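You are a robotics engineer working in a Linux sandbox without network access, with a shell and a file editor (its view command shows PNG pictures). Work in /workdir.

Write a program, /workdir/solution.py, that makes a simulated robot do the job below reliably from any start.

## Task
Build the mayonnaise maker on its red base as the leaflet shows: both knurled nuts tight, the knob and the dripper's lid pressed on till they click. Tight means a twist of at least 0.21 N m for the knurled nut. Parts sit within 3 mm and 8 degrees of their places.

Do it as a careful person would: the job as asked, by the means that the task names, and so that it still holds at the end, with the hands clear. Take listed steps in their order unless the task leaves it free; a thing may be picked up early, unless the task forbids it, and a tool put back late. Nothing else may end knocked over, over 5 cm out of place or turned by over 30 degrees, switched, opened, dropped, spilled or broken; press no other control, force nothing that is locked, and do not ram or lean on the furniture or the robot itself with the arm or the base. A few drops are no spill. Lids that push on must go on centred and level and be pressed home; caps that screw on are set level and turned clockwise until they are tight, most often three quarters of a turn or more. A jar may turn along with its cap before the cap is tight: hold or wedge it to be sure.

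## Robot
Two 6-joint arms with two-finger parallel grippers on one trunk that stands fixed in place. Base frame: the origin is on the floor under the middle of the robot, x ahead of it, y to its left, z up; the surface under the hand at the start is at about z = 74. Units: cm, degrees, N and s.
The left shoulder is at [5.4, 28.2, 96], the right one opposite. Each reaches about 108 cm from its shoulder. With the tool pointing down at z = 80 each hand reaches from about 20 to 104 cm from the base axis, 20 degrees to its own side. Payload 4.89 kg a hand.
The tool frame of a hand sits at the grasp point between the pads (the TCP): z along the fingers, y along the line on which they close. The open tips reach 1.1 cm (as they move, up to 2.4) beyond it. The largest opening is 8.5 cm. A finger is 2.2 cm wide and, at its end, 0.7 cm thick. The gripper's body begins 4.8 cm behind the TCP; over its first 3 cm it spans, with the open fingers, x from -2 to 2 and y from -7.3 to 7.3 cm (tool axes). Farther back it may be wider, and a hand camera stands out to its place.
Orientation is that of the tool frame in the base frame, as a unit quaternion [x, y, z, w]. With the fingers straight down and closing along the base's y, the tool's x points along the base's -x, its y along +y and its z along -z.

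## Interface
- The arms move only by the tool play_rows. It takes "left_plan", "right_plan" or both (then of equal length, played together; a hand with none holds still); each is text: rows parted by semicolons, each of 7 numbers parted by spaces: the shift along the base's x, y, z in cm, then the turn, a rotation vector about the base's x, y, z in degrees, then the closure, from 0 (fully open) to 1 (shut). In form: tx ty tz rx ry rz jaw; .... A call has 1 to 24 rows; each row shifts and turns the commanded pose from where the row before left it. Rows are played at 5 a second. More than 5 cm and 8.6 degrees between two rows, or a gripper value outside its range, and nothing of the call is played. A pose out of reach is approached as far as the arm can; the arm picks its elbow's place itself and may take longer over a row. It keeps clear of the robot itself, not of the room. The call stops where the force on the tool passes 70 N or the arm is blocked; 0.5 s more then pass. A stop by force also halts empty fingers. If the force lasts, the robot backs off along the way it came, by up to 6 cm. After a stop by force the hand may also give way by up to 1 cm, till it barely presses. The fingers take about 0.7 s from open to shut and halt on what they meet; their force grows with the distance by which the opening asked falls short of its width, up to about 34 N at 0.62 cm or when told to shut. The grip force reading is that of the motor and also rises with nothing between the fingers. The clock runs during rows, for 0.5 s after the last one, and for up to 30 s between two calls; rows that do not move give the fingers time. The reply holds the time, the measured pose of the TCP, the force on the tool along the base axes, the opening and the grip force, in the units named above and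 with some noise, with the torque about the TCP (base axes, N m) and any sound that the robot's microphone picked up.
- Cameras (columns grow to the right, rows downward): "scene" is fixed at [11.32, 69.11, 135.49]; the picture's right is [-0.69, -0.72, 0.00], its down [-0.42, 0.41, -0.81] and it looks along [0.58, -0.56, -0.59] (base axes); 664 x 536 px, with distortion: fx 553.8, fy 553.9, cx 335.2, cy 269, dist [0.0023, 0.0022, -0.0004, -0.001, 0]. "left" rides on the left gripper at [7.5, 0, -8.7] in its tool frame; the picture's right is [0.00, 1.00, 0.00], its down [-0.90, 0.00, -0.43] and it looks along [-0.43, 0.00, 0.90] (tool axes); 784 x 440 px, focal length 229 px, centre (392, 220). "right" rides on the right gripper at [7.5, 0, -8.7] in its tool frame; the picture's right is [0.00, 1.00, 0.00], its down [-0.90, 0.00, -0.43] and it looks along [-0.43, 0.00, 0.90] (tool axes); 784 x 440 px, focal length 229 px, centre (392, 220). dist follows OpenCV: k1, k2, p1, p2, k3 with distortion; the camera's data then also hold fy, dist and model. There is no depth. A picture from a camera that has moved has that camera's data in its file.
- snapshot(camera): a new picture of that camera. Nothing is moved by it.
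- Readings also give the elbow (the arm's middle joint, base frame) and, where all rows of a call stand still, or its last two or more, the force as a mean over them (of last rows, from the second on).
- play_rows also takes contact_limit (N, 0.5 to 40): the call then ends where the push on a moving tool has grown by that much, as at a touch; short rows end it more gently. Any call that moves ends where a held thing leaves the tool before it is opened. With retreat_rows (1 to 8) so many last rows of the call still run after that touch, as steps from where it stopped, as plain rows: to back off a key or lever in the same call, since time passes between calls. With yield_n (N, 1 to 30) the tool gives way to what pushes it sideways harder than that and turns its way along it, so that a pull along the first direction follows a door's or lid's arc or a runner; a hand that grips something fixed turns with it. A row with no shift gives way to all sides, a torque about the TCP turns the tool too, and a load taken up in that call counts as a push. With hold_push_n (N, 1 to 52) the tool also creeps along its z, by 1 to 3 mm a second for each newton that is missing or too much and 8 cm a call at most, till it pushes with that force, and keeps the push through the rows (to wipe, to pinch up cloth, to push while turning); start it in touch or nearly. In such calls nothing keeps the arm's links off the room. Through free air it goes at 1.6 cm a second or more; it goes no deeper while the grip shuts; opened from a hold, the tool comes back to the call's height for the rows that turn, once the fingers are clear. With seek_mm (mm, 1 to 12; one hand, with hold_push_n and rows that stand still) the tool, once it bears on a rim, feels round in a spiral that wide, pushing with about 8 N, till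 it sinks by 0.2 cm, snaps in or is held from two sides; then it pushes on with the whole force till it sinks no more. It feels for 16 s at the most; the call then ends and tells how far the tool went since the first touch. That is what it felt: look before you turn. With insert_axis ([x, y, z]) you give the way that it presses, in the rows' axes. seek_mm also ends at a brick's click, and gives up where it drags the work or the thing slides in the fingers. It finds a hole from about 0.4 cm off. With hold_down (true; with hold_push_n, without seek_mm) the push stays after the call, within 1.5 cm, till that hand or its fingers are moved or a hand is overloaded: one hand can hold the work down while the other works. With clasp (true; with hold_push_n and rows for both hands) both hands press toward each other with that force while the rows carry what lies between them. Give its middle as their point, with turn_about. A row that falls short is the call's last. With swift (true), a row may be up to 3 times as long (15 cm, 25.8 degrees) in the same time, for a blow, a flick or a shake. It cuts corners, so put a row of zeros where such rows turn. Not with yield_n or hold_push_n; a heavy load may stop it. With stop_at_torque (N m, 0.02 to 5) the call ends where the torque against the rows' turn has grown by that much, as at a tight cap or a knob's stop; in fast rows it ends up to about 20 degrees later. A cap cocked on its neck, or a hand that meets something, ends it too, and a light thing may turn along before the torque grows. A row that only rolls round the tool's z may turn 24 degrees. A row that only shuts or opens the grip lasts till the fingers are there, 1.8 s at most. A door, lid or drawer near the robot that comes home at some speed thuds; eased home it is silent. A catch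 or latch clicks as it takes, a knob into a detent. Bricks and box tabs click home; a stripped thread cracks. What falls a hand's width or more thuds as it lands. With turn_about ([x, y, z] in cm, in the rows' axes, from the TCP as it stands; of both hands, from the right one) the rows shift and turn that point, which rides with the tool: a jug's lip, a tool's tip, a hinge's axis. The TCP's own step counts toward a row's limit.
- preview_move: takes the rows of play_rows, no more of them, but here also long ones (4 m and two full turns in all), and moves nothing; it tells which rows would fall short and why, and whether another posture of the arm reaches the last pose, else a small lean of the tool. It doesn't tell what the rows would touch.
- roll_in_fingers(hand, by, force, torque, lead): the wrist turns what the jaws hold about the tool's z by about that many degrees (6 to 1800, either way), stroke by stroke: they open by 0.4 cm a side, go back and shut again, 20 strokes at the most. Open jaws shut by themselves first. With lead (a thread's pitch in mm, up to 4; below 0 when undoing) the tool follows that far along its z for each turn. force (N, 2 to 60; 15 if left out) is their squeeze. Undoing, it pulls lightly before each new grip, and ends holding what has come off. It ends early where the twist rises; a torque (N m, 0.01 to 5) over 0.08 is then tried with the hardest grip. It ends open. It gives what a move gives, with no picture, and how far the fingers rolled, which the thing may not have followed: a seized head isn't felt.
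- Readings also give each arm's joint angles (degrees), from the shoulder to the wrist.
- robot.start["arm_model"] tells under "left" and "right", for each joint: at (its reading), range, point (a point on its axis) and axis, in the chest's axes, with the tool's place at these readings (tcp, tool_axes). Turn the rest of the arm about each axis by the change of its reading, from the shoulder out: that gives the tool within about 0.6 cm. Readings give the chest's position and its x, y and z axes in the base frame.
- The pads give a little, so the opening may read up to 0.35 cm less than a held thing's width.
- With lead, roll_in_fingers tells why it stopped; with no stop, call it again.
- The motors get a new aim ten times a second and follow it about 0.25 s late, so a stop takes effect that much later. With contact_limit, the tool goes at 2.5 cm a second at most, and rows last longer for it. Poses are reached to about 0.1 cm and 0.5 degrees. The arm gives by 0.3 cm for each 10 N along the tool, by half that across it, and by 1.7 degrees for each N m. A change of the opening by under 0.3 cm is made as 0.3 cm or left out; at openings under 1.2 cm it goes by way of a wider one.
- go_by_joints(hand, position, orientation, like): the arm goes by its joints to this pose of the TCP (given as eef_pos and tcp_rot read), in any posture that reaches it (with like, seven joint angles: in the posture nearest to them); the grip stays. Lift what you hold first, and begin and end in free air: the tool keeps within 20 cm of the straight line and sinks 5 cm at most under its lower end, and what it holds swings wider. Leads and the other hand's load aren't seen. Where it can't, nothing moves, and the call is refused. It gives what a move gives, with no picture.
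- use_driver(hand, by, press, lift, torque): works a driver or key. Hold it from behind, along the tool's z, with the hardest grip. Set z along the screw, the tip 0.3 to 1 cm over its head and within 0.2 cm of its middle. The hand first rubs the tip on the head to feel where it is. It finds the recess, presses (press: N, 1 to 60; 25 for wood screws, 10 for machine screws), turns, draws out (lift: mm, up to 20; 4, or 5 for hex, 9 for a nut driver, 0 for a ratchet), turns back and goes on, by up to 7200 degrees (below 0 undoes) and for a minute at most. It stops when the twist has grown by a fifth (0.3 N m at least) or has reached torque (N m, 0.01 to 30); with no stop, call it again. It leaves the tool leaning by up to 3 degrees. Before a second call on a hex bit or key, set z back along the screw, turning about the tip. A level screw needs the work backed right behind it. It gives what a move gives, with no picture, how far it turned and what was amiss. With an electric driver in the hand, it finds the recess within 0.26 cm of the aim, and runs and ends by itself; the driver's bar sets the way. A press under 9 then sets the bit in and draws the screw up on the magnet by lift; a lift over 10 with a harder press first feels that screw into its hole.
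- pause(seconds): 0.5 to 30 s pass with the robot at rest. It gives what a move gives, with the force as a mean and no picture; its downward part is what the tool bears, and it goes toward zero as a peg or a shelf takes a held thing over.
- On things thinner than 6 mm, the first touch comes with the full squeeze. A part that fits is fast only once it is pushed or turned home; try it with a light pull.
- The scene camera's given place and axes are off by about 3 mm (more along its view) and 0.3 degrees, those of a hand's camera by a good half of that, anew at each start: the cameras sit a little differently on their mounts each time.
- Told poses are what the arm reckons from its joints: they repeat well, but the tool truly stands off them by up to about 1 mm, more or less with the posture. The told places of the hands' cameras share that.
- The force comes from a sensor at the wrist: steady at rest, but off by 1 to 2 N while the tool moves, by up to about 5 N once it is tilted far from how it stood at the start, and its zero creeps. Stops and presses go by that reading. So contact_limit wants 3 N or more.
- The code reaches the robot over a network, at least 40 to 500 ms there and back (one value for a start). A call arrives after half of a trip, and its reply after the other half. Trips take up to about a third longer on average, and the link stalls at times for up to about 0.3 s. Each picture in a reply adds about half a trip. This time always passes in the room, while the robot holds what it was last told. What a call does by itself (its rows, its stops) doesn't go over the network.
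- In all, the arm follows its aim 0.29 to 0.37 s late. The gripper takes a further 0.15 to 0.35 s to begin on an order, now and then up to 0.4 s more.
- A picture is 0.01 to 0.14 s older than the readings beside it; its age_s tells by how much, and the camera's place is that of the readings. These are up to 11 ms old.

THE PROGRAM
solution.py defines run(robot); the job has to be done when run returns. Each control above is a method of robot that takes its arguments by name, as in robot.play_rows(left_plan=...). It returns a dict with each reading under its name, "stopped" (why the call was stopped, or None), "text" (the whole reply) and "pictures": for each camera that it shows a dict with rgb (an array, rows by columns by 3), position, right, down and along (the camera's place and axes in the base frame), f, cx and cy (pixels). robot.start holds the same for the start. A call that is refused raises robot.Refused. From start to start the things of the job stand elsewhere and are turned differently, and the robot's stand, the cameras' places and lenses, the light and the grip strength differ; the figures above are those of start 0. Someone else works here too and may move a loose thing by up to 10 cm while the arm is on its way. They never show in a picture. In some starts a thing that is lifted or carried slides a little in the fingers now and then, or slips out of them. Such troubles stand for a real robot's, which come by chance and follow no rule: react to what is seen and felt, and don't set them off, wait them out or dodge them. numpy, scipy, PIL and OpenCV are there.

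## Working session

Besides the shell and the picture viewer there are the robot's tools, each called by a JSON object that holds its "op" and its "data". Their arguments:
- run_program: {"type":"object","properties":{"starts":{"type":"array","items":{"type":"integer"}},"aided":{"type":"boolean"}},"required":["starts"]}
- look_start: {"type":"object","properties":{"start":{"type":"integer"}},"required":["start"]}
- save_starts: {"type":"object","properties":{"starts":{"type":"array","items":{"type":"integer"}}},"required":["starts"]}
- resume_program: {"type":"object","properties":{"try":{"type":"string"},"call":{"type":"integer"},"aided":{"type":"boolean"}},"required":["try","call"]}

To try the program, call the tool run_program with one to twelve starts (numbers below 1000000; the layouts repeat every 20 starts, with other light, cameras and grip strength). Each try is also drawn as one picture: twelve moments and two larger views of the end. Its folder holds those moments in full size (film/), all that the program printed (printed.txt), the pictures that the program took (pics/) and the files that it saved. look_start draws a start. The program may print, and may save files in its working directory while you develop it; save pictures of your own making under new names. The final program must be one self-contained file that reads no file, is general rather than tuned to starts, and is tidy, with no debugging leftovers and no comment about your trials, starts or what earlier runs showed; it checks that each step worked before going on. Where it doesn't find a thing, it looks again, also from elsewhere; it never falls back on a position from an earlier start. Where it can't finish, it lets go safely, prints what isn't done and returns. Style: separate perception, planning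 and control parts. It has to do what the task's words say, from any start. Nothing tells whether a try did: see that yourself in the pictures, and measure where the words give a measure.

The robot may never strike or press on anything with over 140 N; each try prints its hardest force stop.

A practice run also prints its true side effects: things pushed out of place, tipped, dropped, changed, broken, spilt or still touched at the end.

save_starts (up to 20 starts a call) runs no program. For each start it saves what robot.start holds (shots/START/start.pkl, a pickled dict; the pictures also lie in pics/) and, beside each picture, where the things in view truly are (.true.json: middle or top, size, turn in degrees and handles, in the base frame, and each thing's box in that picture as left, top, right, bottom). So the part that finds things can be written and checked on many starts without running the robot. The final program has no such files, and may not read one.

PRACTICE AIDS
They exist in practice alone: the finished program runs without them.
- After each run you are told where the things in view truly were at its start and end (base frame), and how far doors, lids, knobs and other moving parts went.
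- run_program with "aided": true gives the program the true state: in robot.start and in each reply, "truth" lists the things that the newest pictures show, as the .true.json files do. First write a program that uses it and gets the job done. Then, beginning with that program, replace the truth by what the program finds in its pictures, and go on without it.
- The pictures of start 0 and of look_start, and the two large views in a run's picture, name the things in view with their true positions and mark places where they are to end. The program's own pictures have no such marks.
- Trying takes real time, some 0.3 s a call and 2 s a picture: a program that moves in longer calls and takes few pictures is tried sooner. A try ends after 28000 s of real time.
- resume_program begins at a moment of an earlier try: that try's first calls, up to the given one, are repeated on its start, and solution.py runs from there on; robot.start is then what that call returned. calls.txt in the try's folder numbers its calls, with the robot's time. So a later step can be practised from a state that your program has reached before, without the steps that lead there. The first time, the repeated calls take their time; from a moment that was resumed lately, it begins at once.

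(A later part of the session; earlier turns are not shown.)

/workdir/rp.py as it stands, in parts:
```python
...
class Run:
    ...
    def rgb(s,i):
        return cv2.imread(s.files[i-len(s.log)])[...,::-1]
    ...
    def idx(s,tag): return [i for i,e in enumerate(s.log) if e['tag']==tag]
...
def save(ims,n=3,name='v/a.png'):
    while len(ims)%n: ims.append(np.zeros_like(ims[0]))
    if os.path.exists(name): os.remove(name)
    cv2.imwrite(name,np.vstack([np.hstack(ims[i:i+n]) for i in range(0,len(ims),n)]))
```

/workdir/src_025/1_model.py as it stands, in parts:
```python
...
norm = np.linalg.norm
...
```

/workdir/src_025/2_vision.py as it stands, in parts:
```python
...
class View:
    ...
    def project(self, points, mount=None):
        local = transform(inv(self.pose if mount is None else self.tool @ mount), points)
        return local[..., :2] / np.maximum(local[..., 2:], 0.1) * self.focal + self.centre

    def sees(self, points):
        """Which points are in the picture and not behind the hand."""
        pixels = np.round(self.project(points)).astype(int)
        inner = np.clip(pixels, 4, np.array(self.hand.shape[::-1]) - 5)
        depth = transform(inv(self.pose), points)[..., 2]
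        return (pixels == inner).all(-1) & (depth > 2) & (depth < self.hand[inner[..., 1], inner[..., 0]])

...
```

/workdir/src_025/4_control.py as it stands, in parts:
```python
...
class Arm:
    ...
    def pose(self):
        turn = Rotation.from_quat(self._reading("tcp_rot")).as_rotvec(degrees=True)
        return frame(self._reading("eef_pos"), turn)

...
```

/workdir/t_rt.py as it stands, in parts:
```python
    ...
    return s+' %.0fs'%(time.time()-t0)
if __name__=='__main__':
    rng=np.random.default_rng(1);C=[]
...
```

{"op": "run_program", "data": {"starts": [70,71,72,73,74,75,76,77,78,79,80,81], "aided": true}}

```text
start 70: the program ran to its end; ended at 1196 s after 569 calls; force stops 0; side effects: none; picture: runs/025_start70/film.png
truly, at the start (base frame, cm): mixer base middle [63.3, 13.1, 82.3], turned -88.0 degrees; mixing bowl middle [74.0, 37.9, 78.1], turned -94.0 degrees; gear deck middle [55.6, 37.6, 75.0], turned -92.0 degrees; geared beater middle [91.0, -3.6, 80.8], turned -94.0 degrees; geared beater middle [90.6, -9.6, 80.8], turned -94.0 degrees; drive gear middle [46.9, 3.7, 76.5], turned -79.0 degrees; top bridge middle [75.3, 8.7, 74.5], turned -90.0 degrees; crank arm middle [54.8, -11.7, 75.2], turned -50.0 degrees; oil dripper middle [90.3, -15.1, 85.3], turned -94.0 degrees; tall pillar middle [72.5, -18.8, 79.4], turned -83.0 degrees; short spacer middle [71.2, -8.8, 76.4], turned -83.0 degrees; tall pillar middle [73.2, -23.7, 79.4], turned -83.0 degrees; short spacer middle [71.9, -13.8, 76.4], turned -83.0 degrees; crank knob middle [54.5, -21.3, 75.6], turned -106.0 degrees; dripper lid middle [74.3, 28.2, 74.9], turned -121.0 degrees; knurled nut middle [66.6, -12.0, 76.0], turned -83.0 degrees
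truly, at the end (base frame, cm): mixer base middle [63.3, 13.1, 82.3], turned -88.0 degrees; mixing bowl middle [63.3, 13.0, 79.7], turned -123.0 degrees; gear deck middle [63.1, 13.0, 85.7], turned -88.0 degrees; geared beater middle [62.0, 15.2, 82.7], turned -104.0 degrees; geared beater middle [62.1, 10.8, 82.7], turned 8.0 degrees; drive gear middle [65.5, 13.1, 88.4], turned -88.0 degrees; top bridge middle [64.2, 13.1, 88.9], turned -88.0 degrees; crank arm middle [65.6, 11.4, 90.7], turned -88.0 degrees; oil dripper middle [58.9, 12.9, 87.2], turned -107.0 degrees; tall pillar middle [63.1, 21.5, 80.4], turned -113.0 degrees; tall pillar middle [63.6, 4.5, 80.4], turned -16.0 degrees; short spacer middle [63.5, 4.6, 87.1], turned -36.0 degrees; crank knob middle [65.7, 9.6, 92.1], turned -141.0 degrees; dripper lid middle [58.9, 12.9, 90.7], turned -120.0 degrees; knurled nut middle [63.0, 21.6, 90.2], turned -32.0 degrees; knurled nut middle [63.6, 4.6, 90.2], turned -33.0 degrees
built t 1195.8 cpu 68

start 71: the program ran to its end; ended at 1205 s after 590 calls; force stops 0; side effects: none; picture: runs/025_start71/film.png
truly, at the start (base frame, cm): mixer base middle [64.4, 12.1, 82.3], turned -102.0 degrees; mixing bowl middle [73.5, 37.9, 78.1], turned -100.0 degrees; gear deck middle [51.4, 37.3, 75.0], turned -65.0 degrees; geared beater middle [81.5, -8.5, 80.8], turned -94.0 degrees; geared beater middle [81.1, -14.5, 80.8], turned -94.0 degrees; drive gear middle [48.5, 0.3, 76.5], turned -62.0 degrees; top bridge middle [79.0, 14.3, 74.5], turned -95.0 degrees; crank arm middle [47.8, -7.8, 75.2], turned -104.0 degrees; oil dripper middle [80.8, -20.0, 85.3], turned -94.0 degrees; tall pillar middle [72.9, -14.5, 79.4], turned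 -93.0 degrees; short spacer middle [73.4, -4.5, 76.4], turned -93.0 degrees; tall pillar middle [72.6, -19.5, 79.4], turned -93.0 degrees; short spacer middle [73.2, -9.5, 76.4], turned -93.0 degrees; crank knob middle [60.2, -11.9, 75.6], turned -126.0 degrees; dripper lid middle [70.1, 27.4, 74.9], turned -94.0 degrees; knurled nut middle [68.3, -6.7, 76.0], turned -93.0 degrees
truly, at the end (base frame, cm): mixer base middle [64.4, 12.1, 82.3], turned -102.0 degrees; mixing bowl middle [64.4, 12.1, 79.7], turned -141.0 degrees; gear deck middle [64.2, 12.2, 85.7], turned -102.0 degrees; geared beater middle [63.6, 14.5, 82.7], turned -57.0 degrees; geared beater middle [62.7, 10.2, 82.7], turned -87.0 degrees; drive gear middle [66.5, 11.7, 88.4], turned -102.0 degrees; top bridge middle [65.3, 12.0, 88.9], turned -102.0 degrees; crank arm middle [66.2, 10.0, 90.7], turned -103.0 degrees; oil dripper middle [60.1, 13.0, 87.2], turned -109.0 degrees; tall pillar middle [66.2, 20.4, 80.4], turned -139.0 degrees; tall pillar middle [62.6, 3.8, 80.4], turned -63.0 degrees; short spacer middle [62.6, 3.8, 87.1], turned -64.0 degrees; crank knob middle [65.8, 8.2, 92.1], turned -71.0 degrees; dripper lid middle [60.1, 13.0, 90.7], turned -24.0 degrees; knurled nut middle [66.1, 20.4, 90.2], turned -22.0 degrees; knurled nut middle [62.7, 3.8, 90.2], turned -56.0 degrees
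built t 1204.6 cpu 71

start 72: the program ran to its end; ended at 1249 s after 629 calls; force stops 0; side effects: none; picture: runs/025_start72/film.png
truly, at the start (base frame, cm): mixer base middle [65.4, 12.5, 82.3], turned -95.0 degrees; mixing bowl middle [73.1, 42.1, 78.1], turned -104.0 degrees; gear deck middle [52.1, 38.0, 75.0], turned -106.0 degrees; geared beater middle [80.1, -8.2, 80.8], turned -92.0 degrees; geared beater middle [79.9, -14.2, 80.8], turned -92.0 degrees; drive gear middle [48.6, 3.8, 76.5], turned -56.0 degrees; top bridge middle [79.5, 7.6, 74.5], turned -91.0 degrees; crank arm middle [48.5, -11.7, 75.2], turned -53.0 degrees; oil dripper middle [79.8, -19.7, 85.3], turned -92.0 degrees; tall pillar middle [70.1, -16.2, 79.4], turned -80.0 degrees; short spacer middle [68.4, -6.3, 76.4], turned -80.0 degrees; tall pillar middle [70.9, -21.1, 79.4], turned -80.0 degrees; short spacer middle [69.2, -11.3, 76.4], turned -80.0 degrees; crank knob middle [54.6, -11.1, 75.6], turned -82.0 degrees; dripper lid middle [73.4, 32.0, 74.9], turned -86.0 degrees; knurled nut middle [63.9, -9.7, 76.0], turned -80.0 degrees
truly, at the end (base frame, cm): mixer base middle [65.5, 12.5, 82.3], turned -95.0 degrees; mixing bowl middle [65.6, 12.5, 79.7], turned -140.0 degrees; gear deck middle [65.3, 12.4, 85.7], turned -96.0 degrees; geared beater middle [64.5, 14.7, 82.7], turned -51.0 degrees; geared beater middle [64.1, 10.4, 82.7], turned -57.0 degrees; drive gear middle [67.6, 12.1, 88.4], turned -94.0 degrees; top bridge middle [66.4, 12.3, 88.9], turned -95.0 degrees; crank arm middle [67.6, 10.5, 90.7], turned -93.0 degrees; oil dripper middle [61.1, 12.8, 87.2], turned -97.0 degrees; tall pillar middle [64.6, 4.0, 80.4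], turned -24.0 degrees; short spacer middle [64.7, 4.1, 87.1], turned -117.0 degrees; crank knob middle [67.5, 8.6, 92.1], turned -139.0 degrees; dripper lid middle [61.1, 12.8, 90.7], turned -108.0 degrees; knurled nut middle [66.3, 20.9, 90.2], turned -173.0 degrees; knurled nut middle [64.7, 4.0, 90.2], turned -39.0 degrees
nut: stopped in row 6 (right hand): the held thing left the tool; the commanded pose is now the measured one
built t 1248.6 cpu 80

start 73: the program ran to its end; ended at 1616 s after 785 calls; force stops 0; side effects: none; picture: runs/025_start73/film.png
truly, at the start (base frame, cm): mixer base middle [60.8, 11.5, 82.3], turned -82.0 degrees; mixing bowl middle [75.4, 39.0, 78.1], turned -64.0 degrees; gear deck middle [55.9, 37.8, 75.0], turned -54.0 degrees; geared beater middle [78.3, -11.6, 80.8], turned -85.0 degrees; geared beater middle [78.8, -17.6, 80.8], turned -85.0 degrees; drive gear middle [47.5, 2.3, 76.5], turned -128.0 degrees; top bridge middle [75.2, 12.6, 74.5], turned -77.0 degrees; crank arm middle [43.8, -5.9, 75.2], turned -125.0 degrees; oil dripper middle [79.3, -23.1, 85.3], turned -85.0 degrees; tall pillar middle [68.0, -15.3, 79.4], turned -90.0 degrees; short spacer middle [67.9, -5.3, 76.4], turned -90.0 degrees; tall pillar middle [68.0, -20.3, 79.4], turned -90.0 degrees; short spacer middle [67.9, -10.3, 76.4], turned -90.0 degrees; crank knob middle [55.5, -18.9, 75.6], turned -106.0 degrees; dripper lid middle [76.1, 27.4, 74.9], turned -96.0 degrees; knurled nut middle [62.9, -7.8, 76.0], turned -90.0 degrees
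truly, at the end (base frame, cm): mixer base middle [60.8, 11.5, 82.3], turned -82.0 degrees; mixing bowl middle [60.8, 11.4, 79.7], turned -90.0 degrees; gear deck middle [60.6, 11.4, 85.7], turned -82.0 degrees; geared beater middle [59.2, 13.4, 82.7], turned -37.0 degrees; geared beater middle [59.9, 9.1, 82.7], turned -43.0 degrees; drive gear middle [62.9, 11.7, 88.4], turned -172.0 degrees; top bridge middle [61.7, 11.6, 88.9], turned -82.0 degrees; crank arm middle [63.2, 10.0, 90.7], turned -82.0 degrees; oil dripper middle [56.5, 10.7, 87.2], turned -75.0 degrees; tall pillar middle [59.5, 19.8, 80.4], turned -150.0 degrees; tall pillar middle [62.1, 3.1, 80.4], turned -22.0 degrees; short spacer middle [62.0, 3.0, 87.1], turned -41.0 degrees; crank knob middle [63.4, 8.2, 92.1], turned -32.0 degrees; dripper lid middle [56.5, 10.7, 90.7], turned -102.0 degrees; knurled nut middle [59.6, 19.9, 90.2], turned -167.0 degrees; knurled nut middle [62.0, 3.0, 90.2], turned -168.0 degrees
pillar: stopped in row 5 (left hand): the held thing left the tool; the commanded pose is now the measured one
pillar: stopped in row 7 (right hand): the held thing left the tool; the commanded pose is now the measured one
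lid: stopped in row 4 (left hand): the held thing left the tool; the commanded pose is now the measured one
built t 1615.7 cpu 128

start 74: the program ran to its end; ended at 1281 s after 582 calls; force stops 0; side effects: none; picture: runs/025_start74/film.png
truly, at the start (base frame, cm): mixer base middle [62.2, 11.4, 82.3], turned -83.0 degrees; mixing bowl middle [76.7, 43.0, 78.1], turned -89.0 degrees; gear deck middle [57.8, 40.7, 75.0], turned -87.0 degrees; geared beater middle [79.4, -11.3, 80.8], turned -60.0 degrees; geared beater middle [82.4, -16.5, 80.8], turned -60.0 degrees; drive gear middle [47.7, 1.8, 76.5], turned -122.0 degrees; top bridge middle [78.5, 10.3, 74.5], turned -96.0 degrees; crank arm middle [45.5, -6.3, 75.2], turned -91.0 degrees; oil dripper middle [85.1, -21.3, 85.3], turned -60.0 degrees; tall pillar middle [68.8, -18.1, 79.4], turned -93.0 degrees; short spacer middle [69.3, -8.1, 76.4], turned -93.0 degrees; tall pillar middle [68.5, -23.1, 79.4], turned -93.0 degrees; short spacer middle [69.0, -13.1, 76.4], turned -93.0 degrees; crank knob middle [48.4, -23.3, 75.6], turned -99.0 degrees; dripper lid middle [69.3, 32.9, 74.9], turned -126.0 degrees; knurled nut middle [64.2, -10.3, 76.0], turned -93.0 degrees
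truly, at the end (base frame, cm): mixer base middle [62.2, 11.4, 82.3], turned -83.0 degrees; mixing bowl middle [62.3, 11.4, 79.7], turned -108.0 degrees; gear deck middle [62.0, 11.4, 85.7], turned -83.0 degrees; geared beater middle [60.8, 13.5, 82.7], turned -11.0 degrees; geared beater middle [61.3, 9.1, 82.7], turned 45.0 degrees; drive gear middle [64.4, 11.6, 88.4], turned -173.0 degrees; top bridge middle [63.1, 11.5, 88.9], turned -83.0 degrees; crank arm middle [64.7, 10.0, 90.7], turned -82.0 degrees; oil dripper middle [57.9, 10.8, 87.2], turned -52.0 degrees; tall pillar middle [61.2, 19.8, 80.4], turned -120.0 degrees; tall pillar middle [63.3, 3.0, 80.4], turned -116.0 degrees; short spacer middle [63.2, 2.9, 87.1], turned -42.0 degrees; crank knob middle [64.9, 8.2, 92.1], turned -19.0 degrees; dripper lid middle [57.9, 10.8, 90.7], turned -148.0 degrees; knurled nut middle [61.2, 19.8, 90.2], turned 179.0 degrees; knurled nut middle [63.2, 3.0, 90.2], turned 177.0 degrees
built t 1281.1 cpu 70

start 75: the program ran to its end; ended at 1177 s after 562 calls; force stops 0; side effects: none; picture: runs/025_start75/film.png
truly, at the start (base frame, cm): mixer base middle [60.7, 12.7, 82.3], turned -78.0 degrees; mixing bowl middle [73.9, 41.5, 78.1], turned -104.0 degrees; gear deck middle [55.5, 39.2, 75.0], turned -98.0 degrees; geared beater middle [87.4, 2.8, 80.8], turned -91.0 degrees; geared beater middle [87.3, -3.2, 80.8], turned -91.0 degrees; drive gear middle [54.3, -6.5, 76.5], turned -101.0 degrees; top bridge middle [76.9, 11.3, 74.5], turned -102.0 degrees; crank arm middle [55.4, -14.3, 75.2], turned -115.0 degrees; oil dripper middle [87.2, -8.7, 85.3], turned -91.0 degrees; tall pillar middle [70.1, -17.0, 79.4], turned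 -104.0 degrees; short spacer middle [72.4, -7.3, 76.4], turned -104.0 degrees; tall pillar middle [68.9, -21.8, 79.4], turned -104.0 degrees; short spacer middle [71.3, -12.1, 76.4], turned -104.0 degrees; crank knob middle [48.8, -17.9, 75.6], turned -90.0 degrees; dripper lid middle [76.8, 26.2, 74.9], turned -102.0 degrees; knurled nut middle [67.0, -8.5, 76.0], turned -104.0 degrees
truly, at the end (base frame, cm): mixer base middle [60.7, 12.7, 82.3], turned -78.0 degrees; mixing bowl middle [60.7, 12.7, 79.7], turned -123.0 degrees; gear deck middle [60.5, 12.7, 85.7], turned -78.0 degrees; geared beater middle [59.1, 14.6, 82.7], turned -91.0 degrees; geared beater middle [60.0, 10.3, 82.7], turned 22.0 degrees; drive gear middle [62.8, 13.1, 88.4], turned -78.0 degrees; top bridge middle [61.6, 12.8, 88.9], turned -78.0 degrees; crank arm middle [63.2, 11.5, 90.7], turned -77.0 degrees; oil dripper middle [56.4, 11.8, 87.2], turned -94.0 degrees; tall pillar middle [62.5, 4.3, 80.4], turned -132.0 degrees; short spacer middle [62.4, 4.3, 87.1], turned -44.0 degrees; crank knob middle [63.6, 9.7, 92.1], turned -112.0 degrees; dripper lid middle [56.4, 11.8, 90.7], turned -120.0 degrees; knurled nut middle [58.9, 21.0, 90.2], turned -178.0 degrees; knurled nut middle [62.5, 4.4, 90.2], turned -178.0 degrees
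built t 1176.9 cpu 66

start 76: the program ran to its end; ended at 1470 s after 696 calls; force stops 0; side effects: none; picture: runs/025_start76/film.png
truly, at the start (base frame, cm): mixer base middle [60.1, 13.6, 82.3], turned -88.0 degrees; mixing bowl middle [73.2, 41.0, 78.1], turned -73.0 degrees; gear deck middle [53.7, 39.4, 75.0], turned -101.0 degrees; geared beater middle [87.4, 0.3, 80.8], turned -74.0 degrees; geared beater middle [89.0, -5.5, 80.8], turned -74.0 degrees; drive gear middle [44.8, 6.7, 76.5], turned -94.0 degrees; top bridge middle [78.5, 16.9, 74.5], turned -89.0 degrees; crank arm middle [62.4, -15.8, 75.2], turned -68.0 degrees; oil dripper middle [90.5, -10.7, 85.3], turned -74.0 degrees; tall pillar middle [73.4, -13.2, 79.4], turned -90.0 degrees; short spacer middle [73.3, -3.2, 76.4], turned -90.0 degrees; tall pillar middle [73.4, -18.2, 79.4], turned -90.0 degrees; short spacer middle [73.3, -8.2, 76.4], turned -90.0 degrees; crank knob middle [50.4, -12.8, 75.6], turned -66.0 degrees; dripper lid middle [70.2, 20.0, 74.9], turned -86.0 degrees; knurled nut middle [68.3, -5.7, 76.0], turned -90.0 degrees
truly, at the end (base frame, cm): mixer base middle [60.0, 13.6, 82.3], turned -87.0 degrees; mixing bowl middle [60.0, 13.5, 79.7], turned -120.0 degrees; gear deck middle [59.8, 13.6, 85.7], turned -88.0 degrees; geared beater middle [58.7, 15.8, 82.7], turned -47.0 degrees; geared beater middle [58.8, 11.3, 82.7], turned 9.0 degrees; drive gear middle [62.2, 13.6, 88.4], turned -87.0 degrees; top bridge middle [60.9, 13.6, 88.9], turned -87.0 degrees; crank arm middle [62.3, 11.9, 90.7], turned -87.0 degrees; oil dripper middle [55.6, 13.4, 87.2], turned -87.0 degrees; tall pillar middle [60.4, 5.1, 80.4], turned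 -117.0 degrees; short spacer middle [60.3, 5.1, 87.1], turned -44.0 degrees; crank knob middle [62.4, 10.1, 92.1], turned -91.0 degrees; dripper lid middle [55.6, 13.4, 90.7], turned 51.0 degrees; knurled nut middle [59.7, 22.1, 90.2], turned -172.0 degrees; knurled nut middle [60.4, 5.1, 90.2], turned -37.0 degrees
bowl: the bowl is not where it was
deck: stopped in row 5 (left hand): the held thing left the tool; the commanded pose is now the measured one
bridge: stopped in row 5 (left hand): the held thing left the tool; the commanded pose is now the measured one
built t 1469.7 cpu 92

start 77: the program ran to its end; ended at 1188 s after 586 calls; force stops 0; side effects: none; picture: runs/025_start77/film.png
truly, at the start (base frame, cm): mixer base middle [62.9, 11.2, 82.3], turned -78.0 degrees; mixing bowl middle [72.2, 40.6, 78.1], turned -88.0 degrees; gear deck middle [56.5, 37.2, 75.0], turned -100.0 degrees; geared beater middle [85.3, -6.2, 80.8], turned -121.0 degrees; geared beater middle [82.2, -11.3, 80.8], turned -121.0 degrees; drive gear middle [45.3, -2.4, 76.5], turned -93.0 degrees; top bridge middle [78.0, 18.5, 74.5], turned -90.0 degrees; crank arm middle [48.0, -13.8, 75.2], turned -90.0 degrees; oil dripper middle [79.4, -16.1, 85.3], turned -121.0 degrees; tall pillar middle [71.4, -18.0, 79.4], turned -91.0 degrees; short spacer middle [71.7, -8.0, 76.4], turned -91.0 degrees; tall pillar middle [71.3, -23.0, 79.4], turned -91.0 degrees; short spacer middle [71.5, -13.0, 76.4], turned -91.0 degrees; crank knob middle [42.8, -11.0, 75.6], turned -85.0 degrees; dripper lid middle [71.3, 29.7, 74.9], turned -102.0 degrees; knurled nut middle [66.6, -10.4, 76.0], turned -91.0 degrees
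truly, at the end (base frame, cm): mixer base middle [62.9, 11.2, 82.3], turned -78.0 degrees; mixing bowl middle [62.9, 11.3, 79.7], turned -106.0 degrees; gear deck middle [62.7, 11.1, 85.7], turned -78.0 degrees; geared beater middle [61.2, 13.1, 82.7], turned -99.0 degrees; geared beater middle [62.1, 8.7, 82.7], turned -65.0 degrees; drive gear middle [65.0, 11.6, 88.4], turned -76.0 degrees; top bridge middle [63.7, 11.4, 88.9], turned -78.0 degrees; crank arm middle [65.5, 9.9, 90.7], turned -75.0 degrees; oil dripper middle [58.6, 10.1, 87.2], turned -123.0 degrees; tall pillar middle [64.7, 2.9, 80.4], turned -130.0 degrees; short spacer middle [64.6, 2.8, 87.1], turned -20.0 degrees; crank knob middle [66.0, 8.2, 92.1], turned -107.0 degrees; dripper lid middle [58.6, 10.1, 90.7], turned -119.0 degrees; knurled nut middle [61.1, 19.5, 90.2], turned -165.0 degrees; knurled nut middle [64.6, 2.9, 90.2], turned -30.0 degrees
built t 1187.8 cpu 68

start 78: the program ran to its end; ended at 1381 s after 612 calls; force stops 0; side effects: none; picture: runs/025_start78/film.png
truly, at the start (base frame, cm): mixer base middle [60.3, 11.1, 82.3], turned -76.0 degrees; mixing bowl middle [73.7, 39.0, 78.1], turned -82.0 degrees; gear deck middle [57.4, 36.9, 75.0], turned -80.0 degrees; geared beater middle [85.2, -9.4, 80.8], turned -109.0 degrees; geared beater middle [83.2, -15.1, 80.8], turned -109.0 degrees; drive gear middle [50.1, -4.9, 76.5], turned -91.0 degrees; top bridge middle [75.8, 9.9, 74.5], turned -81.0 degrees; crank arm middle [41.8, -7.1, 75.2], turned -110.0 degrees; oil dripper middle [81.4, -20.3, 85.3], turned -109.0 degrees; tall pillar middle [69.8, -17.0, 79.4], turned -97.0 degrees; short spacer middle [71.0, -7.1, 76.4],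 turned -97.0 degrees; tall pillar middle [69.2, -22.0, 79.4], turned -97.0 degrees; short spacer middle [70.4, -12.1, 76.4], turned -97.0 degrees; crank knob middle [48.7, -12.2, 75.6], turned -95.0 degrees; dripper lid middle [68.6, 28.1, 74.9], turned -102.0 degrees; knurled nut middle [65.7, -9.0, 76.0], turned -97.0 degrees
truly, at the end (base frame, cm): mixer base middle [60.3, 11.1, 82.3], turned -76.0 degrees; mixing bowl middle [60.4, 11.1, 79.7], turned -152.0 degrees; gear deck middle [60.1, 11.0, 85.7], turned -76.0 degrees; geared beater middle [58.7, 13.0, 82.7], turned -95.0 degrees; geared beater middle [59.6, 8.6, 82.7], turned -67.0 degrees; drive gear middle [62.5, 11.6, 88.4], turned -76.0 degrees; top bridge middle [61.2, 11.3, 88.9], turned -76.0 degrees; crank arm middle [62.9, 10.0, 90.7], turned -75.0 degrees; oil dripper middle [56.0, 10.0, 87.2], turned -95.0 degrees; tall pillar middle [62.4, 2.9, 80.4], turned -126.0 degrees; short spacer middle [62.3, 2.8, 87.1], turned -39.0 degrees; crank knob middle [63.4, 8.2, 92.1], turned -116.0 degrees; dripper lid middle [56.0, 10.0, 90.7], turned -88.0 degrees; knurled nut middle [58.3, 19.4, 90.2], turned -176.0 degrees; knurled nut middle [62.4, 2.8, 90.2], turned -179.0 degrees
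bowl: stopped in row 6 (left hand): the held thing left the tool; the commanded pose is now the measured one
built t 1380.9 cpu 78

start 79: the program ran to its end; ended at 1172 s after 558 calls; force stops 0; side effects: none; picture: runs/025_start79/film.png
truly, at the start (base frame, cm): mixer base middle [67.1, 12.5, 82.3], turned -92.0 degrees; mixing bowl middle [74.7, 39.4, 78.1], turned -109.0 degrees; gear deck middle [49.0, 26.0, 75.0], turned -105.0 degrees; geared beater middle [80.6, -5.8, 80.8], turned -80.0 degrees; geared beater middle [81.6, -11.7, 80.8], turned -80.0 degrees; drive gear middle [49.4, 5.1, 76.5], turned -68.0 degrees; top bridge middle [79.3, 10.3, 74.5], turned -94.0 degrees; crank arm middle [48.1, -12.7, 75.2], turned -102.0 degrees; oil dripper middle [82.5, -17.2, 85.3], turned -80.0 degrees; tall pillar middle [69.9, -13.1, 79.4], turned -83.0 degrees; short spacer middle [68.7, -3.1, 76.4], turned -83.0 degrees; tall pillar middle [70.5, -18.0, 79.4], turned -83.0 degrees; short spacer middle [69.3, -8.1, 76.4], turned -83.0 degrees; crank knob middle [56.1, -20.7, 75.6], turned -114.0 degrees; dripper lid middle [75.4, 27.9, 74.9], turned -89.0 degrees; knurled nut middle [64.1, -6.2, 76.0], turned -83.0 degrees
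truly, at the end (base frame, cm): mixer base middle [67.1, 12.5, 82.3], turned -92.0 degrees; mixing bowl middle [67.2, 12.5, 79.7], turned -141.0 degrees; gear deck middle [66.8, 12.5, 85.7], turned -92.0 degrees; geared beater middle [65.9, 14.7, 82.7], turned -72.0 degrees; geared beater middle [65.7, 10.3, 82.7], turned 13.0 degrees; drive gear middle [69.2, 12.4, 88.4], turned -92.0 degrees; top bridge middle [68.0, 12.5, 88.9], turned -92.0 degrees; crank arm middle [69.2, 10.7, 90.7], turned -91.0 degrees; oil dripper middle [62.7, 12.6, 87.2], turned -97.0 degrees; tall pillar middle [66.8, 4.1, 80.4], turned -131.0 degrees; short spacer middle [66.8, 4.0, 87.1], turned -41.0 degrees; crank knob middle [69.2, 8.8, 92.1], turned -148.0 degrees; dripper lid middle [62.7, 12.6, 90.7], turned -1.0 degrees; knurled nut middle [67.4, 21.0, 90.2], turned -168.0 degrees; knurled nut middle [66.8, 4.0, 90.2], turned -172.0 degrees
built t 1171.5 cpu 69

start 80: the program ran to its end; ended at 1219 s after 584 calls; force stops 0; side effects: none; picture: runs/025_start80/film.png
truly, at the start (base frame, cm): mixer base middle [64.6, 10.6, 82.3], turned -91.0 degrees; mixing bowl middle [75.2, 40.8, 78.1], turned -82.0 degrees; gear deck middle [55.6, 37.9, 75.0], turned -68.0 degrees; geared beater middle [89.8, -4.8, 80.8], turned -121.0 degrees; geared beater middle [86.7, -9.9, 80.8], turned -121.0 degrees; drive gear middle [47.2, -2.9, 76.5], turned -61.0 degrees; top bridge middle [78.8, 13.0, 74.5], turned -93.0 degrees; crank arm middle [55.5, -9.9, 75.2], turned -56.0 degrees; oil dripper middle [83.9, -14.6, 85.3], turned -121.0 degrees; tall pillar middle [70.6, -16.5, 79.4], turned -105.0 degrees; short spacer middle [73.2, -6.9, 76.4],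 turned -105.0 degrees; tall pillar middle [69.2, -21.3, 79.4], turned -105.0 degrees; short spacer middle [71.9, -11.7, 76.4], turned -105.0 degrees; crank knob middle [45.6, -14.4, 75.6], turned -66.0 degrees; dripper lid middle [68.9, 27.9, 74.9], turned -78.0 degrees; knurled nut middle [67.7, -8.0, 76.0], turned -105.0 degrees
truly, at the end (base frame, cm): mixer base middle [64.6, 10.6, 82.3], turned -91.0 degrees; mixing bowl middle [64.6, 10.6, 79.7], turned -113.0 degrees; gear deck middle [64.3, 10.5, 85.7], turned -91.0 degrees; geared beater middle [63.3, 12.7, 82.7], turned -138.0 degrees; geared beater middle [63.2, 8.4, 82.7], turned -113.0 degrees; drive gear middle [66.7, 10.5, 88.4], turned -90.0 degrees; top bridge middle [65.5, 10.6, 88.9], turned -91.0 degrees; crank arm middle [66.7, 8.8, 90.7], turned -90.0 degrees; oil dripper middle [60.1, 10.7, 87.2], turned -137.0 degrees; tall pillar middle [64.4, 2.1, 80.4], turned -54.0 degrees; short spacer middle [64.3, 2.1, 87.1], turned -53.0 degrees; crank knob middle [66.8, 6.9, 92.1], turned -91.0 degrees; dripper lid middle [60.1, 10.7, 90.7], turned -19.0 degrees; knurled nut middle [64.7, 19.1, 90.2], turned 165.0 degrees; knurled nut middle [64.4, 2.1, 90.2], turned 165.0 degrees
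pillar: the pillar is not in its place
built t 1219.2 cpu 78

start 81: the program ran to its end; ended at 1353 s after 590 calls; force stops 0; side effects: none; picture: runs/025_start81/film.png
truly, at the start (base frame, cm): mixer base middle [65.4, 13.1, 82.3], turned -97.0 degrees; mixing bowl middle [75.7, 40.3, 78.1], turned -86.0 degrees; gear deck middle [58.0, 39.3, 75.0], turned -77.0 degrees; geared beater middle [87.2, 3.5, 80.8], turned -86.0 degrees; geared beater middle [87.6, -2.5, 80.8], turned -86.0 degrees; drive gear middle [53.9, -4.2, 76.5], turned -64.0 degrees; top bridge middle [78.4, 11.7, 74.5], turned -94.0 degrees; crank arm middle [53.7, -12.0, 75.2], turned -77.0 degrees; oil dripper middle [87.9, -7.9, 85.3], turned -86.0 degrees; tall pillar middle [74.5, -17.0, 79.4], turned -88.0 degrees; short spacer middle [74.3, -7.0, 76.4], turned -88.0 degrees; tall pillar middle [74.7, -22.0, 79.4], turned -88.0 degrees; short spacer middle [74.4, -12.0, 76.4], turned -88.0 degrees; crank knob middle [41.2, -11.8, 75.6], turned -88.0 degrees; dripper lid middle [76.1, 27.9, 74.9], turned -66.0 degrees; knurled nut middle [69.3, -9.6, 76.0], turned -88.0 degrees
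truly, at the end (base frame, cm): mixer base middle [65.3, 13.1, 82.3], turned -97.0 degrees; mixing bowl middle [65.4, 13.1, 79.7], turned -124.0 degrees; gear deck middle [65.2, 13.1, 85.7], turned -97.0 degrees; geared beater middle [64.4, 15.4, 82.7], turned -83.0 degrees; geared beater middle [63.9, 11.1, 82.7], turned -1.0 degrees; drive gear middle [67.5, 12.9, 88.4], turned -96.0 degrees; top bridge middle [66.2, 13.1, 88.9], turned -97.0 degrees; crank arm middle [67.4, 11.2, 90.7], turned -95.0 degrees; oil dripper middle [61.0, 13.6, 87.2], turned -109.0 degrees; tall pillar middle [64.4, 4.7, 80.4], turned -34.0 degrees; short spacer middle [64.3, 4.7, 87.1], turned -51.0 degrees; crank knob middle [67.3, 9.4, 92.1], turned -130.0 degrees; dripper lid middle [61.0, 13.6, 90.7], turned -73.0 degrees; knurled nut middle [66.3, 21.6, 90.2], turned -28.0 degrees; knurled nut middle [64.4, 4.7, 90.2], turned -47.0 degrees
built t 1353.2 cpu 68
```

```bash
cd /workdir && cp -r src src_025 && for s in 72 73 76 78 80; do echo "== $s"; grep -E "SETBACK|identify|find_part|set_aside|heard" runs/025_start$s/notes.txt | grep -v "snap\|click" | cut -c1-190; done; grep -h -B12 "not in its place" runs/025_start80/notes.txt | cut -c1-170
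```

```text
== 72
  784.7 #419   heard: thud
  784.7 #419   SETBACK stopped in row 6 (right hand): the held thing left the tool; the commanded pose is now the measured one
  828.1 #446    identify nut [133, 134, 135] True UPRIGHT at [ 65.39 -17.53  76.  ] tilt 0 err [ -0.91 -38.43 -14.2 ] true tilt 0
== 73
  145.4 #80   SETBACK stopped in row 5 (left hand): the held thing left the tool; the commanded pose is now the measured one
  193.8 #107    identify pillar [38, 39, 40] True UPRIGHT at [ 67.91 -15.26  79.51] tilt 0 err [0.01 0.04 0.11] true tilt 0
  225.9 #122    heard: thud
  225.9 #122    SETBACK stopped in row 7 (right hand): the held thing left the tool; the commanded pose is now the measured one
  271.3 #150   find_part pillar (90, array([66.01, -5.07, 75.66]))
  295.6 #161    identify pillar [59, 60, 61] True 90 at [66.01 -5.04 76.31] tilt 90 err [0.11 0.06 0.31] true tilt 90
  295.6 #161   set_aside
  374.1 #196     identify pillar [67, 68, 69] True 90 at [ 59.87 -36.08  74.95] tilt 90 err [0.07 0.02 0.15] true tilt 90
  374.1 #196   set_aside
  445.4 #235     identify pillar [75, 76, 77] True UPRIGHT at [ 52.83 -36.07  78.3 ] tilt 0 err [0.03 0.03 0.1 ] true tilt 0
 1393.3 #646    heard: thud
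 1393.3 #646    SETBACK stopped in row 4 (left hand): the held thing left the tool; the commanded pose is now the measured one
 1416.4 #661   find_part lid ('UPRIGHT', array([72.21, 22.8 , 74.19]))
 1440.7 #673    identify lid [206, 207, 208] True UPRIGHT at [72.21 22.84 75.01] tilt 0 err [-0.09 -0.06  0.01] true tilt 0
== 76
   93.8 #47    SETBACK the bowl is not where it was
  121.6 #63   find_part bowl ('UPRIGHT', array([74.38, 50.  , 73.92]))
  145.9 #75    identify bowl [27, 28, 29] True UPRIGHT at [74.37 50.06 77.96] tilt 0 err [-0.03 -0.04 -0.14] true tilt 0
  321.5 #183   SETBACK stopped in row 5 (left hand): the held thing left the tool; the commanded pose is now the measured one
  371.4 #211    identify deck [69, 70, 71] True UPRIGHT at [53.91 39.01 75.04] tilt 0 err [-0.09  0.01  0.04] true tilt 0
  690.4 #405   SETBACK stopped in row 5 (left hand): the held thing left the tool; the commanded pose is now the measured one
  750.2 #434    identify bridge [137, 138, 139] True UPRIGHT at [78.45 16.87 74.45] tilt 0 err [-0.05 -0.03 -0.05] true tilt 0
== 78
  108.8 #53   heard: thud
  108.8 #53   SETBACK stopped in row 6 (left hand): the held thing left the tool; the commanded pose is now the measured one
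  131.8 #67   find_part bowl ('UPRIGHT', array([71.78, 40.46, 74.01]))
  159.6 #79    identify bowl [29, 30, 31] True UPRIGHT at [71.75 40.5  78.06] tilt 0 err [-0.05 -0.   -0.04] true tilt 0
== 80
  172.9 #102   SETBACK the pillar is not in its place
  196.4 #118   find_part beater ('UPRIGHT', array([89.77, -4.79, 75.21]))
  145.9 #83    fit pillar SLID [33] sup 0.83 n 40 moved [ 0.01 -0.   -0.  ] [0. 0. 0.] err [-0.18  0.05 -0.06] 0.0 tilt 0
  145.9 #83    fit base KNOWN [33] sup 0.84 n 136 moved [ 0.02 -0.15 -0.02] [-0.  -0.  -0.1] err [-0.09 -0.18 -0.09] -0.3 tilt 0
  147.6 #85   fit pillar SLID [34] sup 0.81 n 40 moved [ 0.   -0.01 -0.01] [0. 0. 0.] err [-0.13  0.07  0.02] 0.0 tilt 0
  149.0 #86   thread_on [0. 0.]
  160.7 #91    touch at 5.0 N short [-0.06  0.11  0.46] F [-1.9  5.  -0.1]
  160.7 #92    fit pillar SLID [35] sup 0.48 n 39 moved [-0.02 -0.01  0.02] [ 0. -0. -0.] err [-0.09 -0.01 -0.03] 0.0 tilt 1
  160.7 #92    fit pillar TWISTED [35] sup 0.53 n 39 moved [-0.14 -0.07  0.07] [-1.1 -0.2  0. ] err [-0.21 -0.07  0.02] 0.0 tilt 1
  160.7 #92     -> True foot 0.12
  166.6 #95   in_place
  169.2 #98    fit pillar CLOSE [36] sup 0.86 n 42 moved [-0.05  0.13 -0.08] [-0. -0.  0.] err [-0.13  0.13 -0.06] 0.0 tilt 0
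  170.9 #100    fit pillar CLOSE [36, 37] sup 0.78 n 85 moved [-0.04  0.13 -0.07] [-0. -0. -0.] err [-0.12  0.13 -0.05] 0.0 tilt 0
  172.9 #102    fit pillar CLOSE [37, 38] sup 0.75 n 85 moved [-0.04  0.14 -0.06] [-0. -0. -0.] err [-0.12  0.14 -0.04] 0.0 tilt 0
  172.9 #102   SETBACK the pillar is not in its place
```

View /workdir/runs/025_start73/film.png

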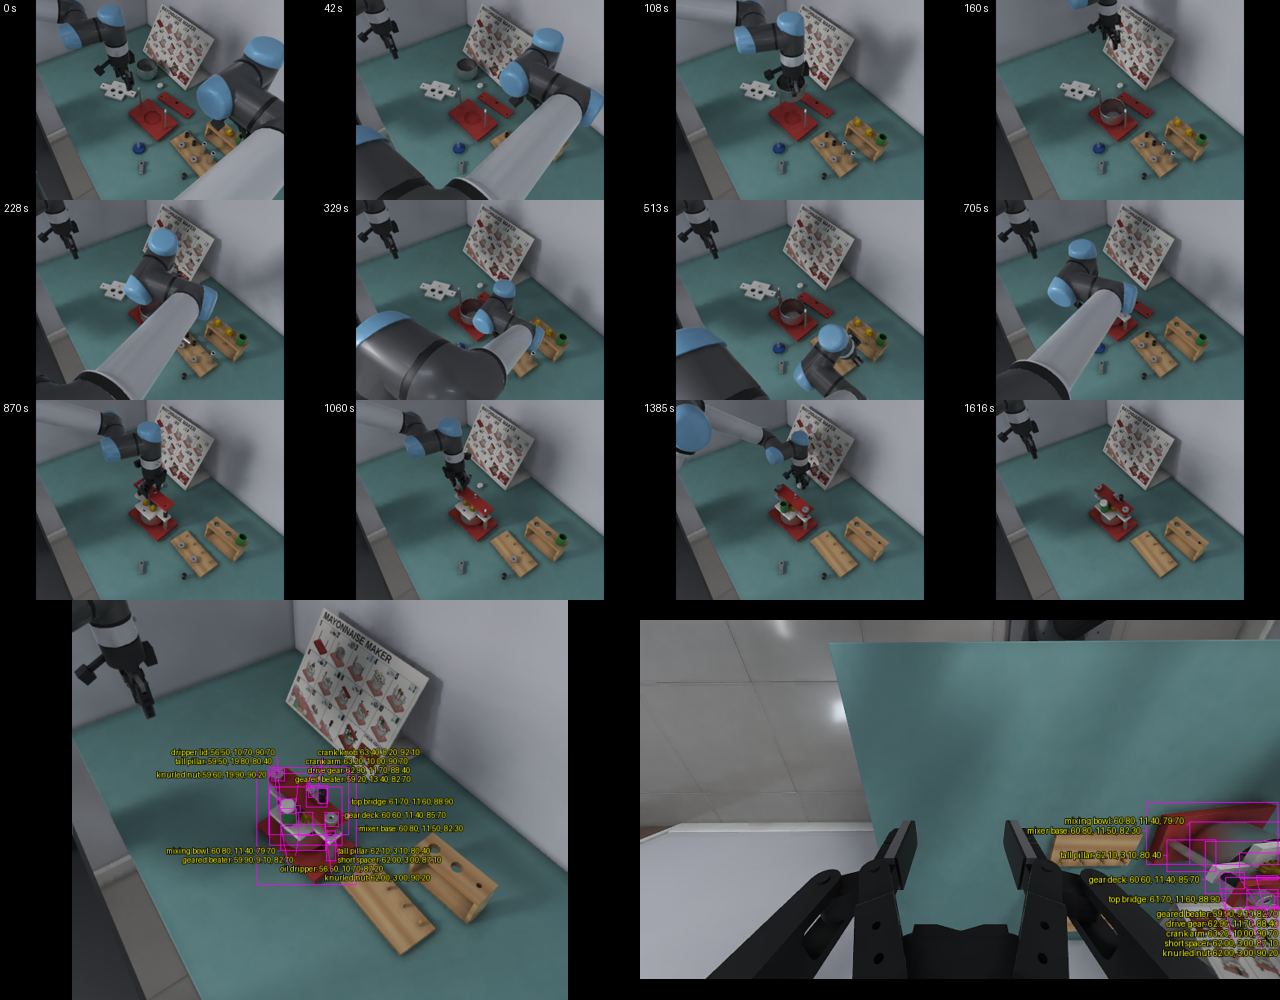

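```bash
cd /workdir && export OMP_NUM_THREADS=1 && cat > t_crop.py <<'E'
"""crops of the last survey of a run around a point: run x y z [call]"""
from rp import *
def last_survey(R,call=1e9):
    I=[i for i in R.idx('survey') if R.log[i]['call']<=call];out=[I[-1]]
    for i in I[-2::-1]:
        if out[0]-i>1: break
        out.insert(0,i)
    return out
def crop(v,p,S=210,cm=7):
    c=v.project(np.array([p]))[0];h=cm*v.focal/norm(v.pose[:3,3]-p);s=S/2/h
    M=np.array([[s,0,S/2-c[0]*s],[0,s,S/2-c[1]*s]]);im=cv2.warpAffine(np.clip(v.rgb[...,::-1]*100,0,255).astype(np.uint8),M,(S,S),flags=cv2.INTER_CUBIC)
    cv2.putText(im,'%d %s'%(v.index,(v.pose[:2,3]-p[:2]).round().astype(int)),(4,14),0,.45,(0,255,255),1);return im
if __name__=='__main__':
    ims=[]
    for a in sys.argv[1:]:
        d,*p=a.split(',');p=list(map(float,p));R=Run(glob.glob('runs/%s_start%s'%(d[:3],d[3:]))[0]);I=last_survey(R,*p[3:]);p=np.array(p[:3])
        vs=sorted((v for v in map(R.view,I) if v.sees(p[None])[0]),key=lambda v:norm(v.pose[:2,3]-p[:2]))[:5];print(a,I[0],I[-1])
        ims+=[crop(v,p) for v in vs]+[np.zeros((210,210,3),np.uint8)]*(5-len(vs))
    save(ims,5)
E
grep -n "not found\|is to be seen" runs/024_start{69,61,66,62}/notes.txt runs/024_start{69,61}/printed.txt | cut -c1-160 | head -20; grep -n "INJECTED DROP lid" -A12 runs/024_start69/notes.txt | cut -c1-110;  grep -n "INJECTED DROP lid" -A12 runs/024_start61/notes.txt | cut -c1-110
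```

```text
runs/024_start66/notes.txt:308: 1324.0 #740   SETBACK no spacer is to be seen
runs/024_start66/notes.txt:314: 1370.2 #767   SETBACK no spacer is to be seen
runs/024_start66/notes.txt:320: 1418.1 #794   SETBACK no spacer is to be seen
runs/024_start66/notes.txt:326: 1466.8 #821   SETBACK no spacer is to be seen
runs/024_start66/notes.txt:335: 1536.0 #859   SETBACK no spacer is to be seen
runs/024_start66/notes.txt:341: 1586.6 #887   SETBACK no spacer is to be seen
runs/024_start66/notes.txt:350: 1656.0 #925   SETBACK no spacer is to be seen
runs/024_start62/notes.txt:145:  492.6 #272   SETBACK no beater is to be seen
runs/024_start62/notes.txt:151:  515.2 #286   SETBACK no beater is to be seen
runs/024_start62/notes.txt:157:  566.1 #313   SETBACK no beater is to be seen
runs/024_start62/notes.txt:163:  618.7 #340   SETBACK no beater is to be seen
runs/024_start62/notes.txt:169:  670.9 #367   SETBACK no beater is to be seen
runs/024_start62/notes.txt:175:  723.6 #394   SETBACK no beater is to be seen
runs/024_start62/notes.txt:181:  777.2 #421   SETBACK no beater is to be seen
runs/024_start62/notes.txt:187:  830.0 #448   SETBACK no beater is to be seen
runs/024_start69/printed.txt:2:nut !not found !not found !not found
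runs/024_start69/printed.txt:4:pillar !not found 90 !the commanded pose is now the measured one 75 !the pillar is not where it was
runs/024_start69/printed.txt:7:lid !not found !not found !not found
runs/024_start61/printed.txt:1:nut !not found !not found !not found
runs/024_start61/printed.txt:4:nut !not found !not found !not found
180: 1072.8 #550  INJECTED DROP lid False [67.12 18.49 95.22]
181- 1072.8 #550  clear_hand
182- 1072.8 #550  survey
183- 1093.5 #564   stock base[ 62.1  10.8  74.  -89.5] bridge[ 76.   14.1  74.1 -71.8] deck[ 55.4  37.2  74.1 
184- 1093.5 #564   find_part nut (0, array([72.29, 13.76, 73.65]))
185- 1093.5 #564   examine
186- 1117.4 #575    identify nut [199, 200, 201] True 45 at [72.08 13.72 75.4 ] tilt 44
187- 1117.4 #575   find_part lid None
188- 1117.4 #575  clear_hand
189- 1130.5 #576  survey
190- 1171.1 #603   stock base[ 62.1  10.8  74.  -89.5] bridge[ 76.   14.1  74.1 -71.7] deck[ 55.4  37.2  74.1 
191- 1171.1 #603   find_part lid None
192- 1171.1 #603  clear_hand
143:  926.5 #426  INJECTED DROP lid False [70.42 20.11 95.21]
144-  926.5 #426  clear_hand
145-  926.5 #426  survey
146-  950.3 #440   stock base[ 65.4  13.2  74.  -96.8] bridge[ 77.5  11.7  74.2 -93.7] deck[ 58.2  39.4  74.2 
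147-  950.3 #440   find_part nut (45, array([71.  , 21.16, 76.15]))
148-  950.3 #440   examine
149-  981.5 #452    identify nut [163, 164, 165] True 45 at [71.2  21.28 77.79] tilt 34 err [ 37.6  163.58  76
150-  981.5 #452   find_part lid None
151-  981.5 #452  clear_hand
152-  994.7 #453  survey
153- 1043.1 #480   stock base[ 65.4  13.2  74.  -96.8] bridge[ 77.5  11.7  74.2 -93.7] deck[ 58.2  39.4  74.2 
154- 1043.1 #480   find_part nut (45, array([70.98, 21.36, 76.23]))
155- 1043.1 #480   examine
```

```bash
cd /workdir && export OMP_NUM_THREADS=1 && sed -n 296,326p runs/024_start66/notes.txt | grep -v "survey\|clear_hand\|stock" | cut -c1-150; python3 t_crop.py 02466,82.6,10.6,75 02462,77,4.2,80.6 02463,77.5,-3.1,75 02460,78.5,-7.5,77.3
```

```text
 1296.5 #720    fit spacer CLOSE [235, 236, 237] sup 0.80 n 96 moved [-0.01  0.02  0.02] [ 0. -0.  0.] err [ 0.17  0.06 -0.05] 0.0 tilt 0
 1298.5 #722   fit spacer GRIPPED [238] sup 0.93 n 21 moved [-0.02 -0.04 -0.  ] [-0. -0.  0.] err [ 0.15  0.02 -0.05] 0.0 tilt 0
 1302.3 #725   fit spacer SLID [239] sup 0.98 n 21 moved [ 0.    0.01 -0.01] [-0. -0. -0.] err [ 0.08  0.07 -0.06] 0.0 tilt 0
 1302.3 #725   locate_host
 1304.2 #726    heard: thud
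 1304.2 #726    STOPPED play_rows stopped in row 6 (right hand): the held thing left the tool; the commanded pose is now the measured one
 1304.2 #726    SETBACK stopped in row 6 (right hand): the held thing left the tool; the commanded pose is now the measured one
 1324.0 #740   find_part spacer None
 1324.0 #740  ===== 8 spacer
 1324.0 #740   SETBACK no spacer is to be seen
 1370.2 #767   find_part spacer None
 1370.2 #767  ===== 8 spacer
 1370.2 #767   SETBACK no spacer is to be seen
 1418.1 #794   find_part spacer None
 1418.1 #794  ===== 8 spacer
 1418.1 #794   SETBACK no spacer is to be seen
 1466.8 #821   find_part spacer None
 1466.8 #821  ===== 8 spacer
 1466.8 #821   SETBACK no spacer is to be seen
02466,82.6,10.6,75 301 326
02462,77,4.2,80.6 91 174
02463,77.5,-3.1,75 182 187
02460,78.5,-7.5,77.3 305 317
```

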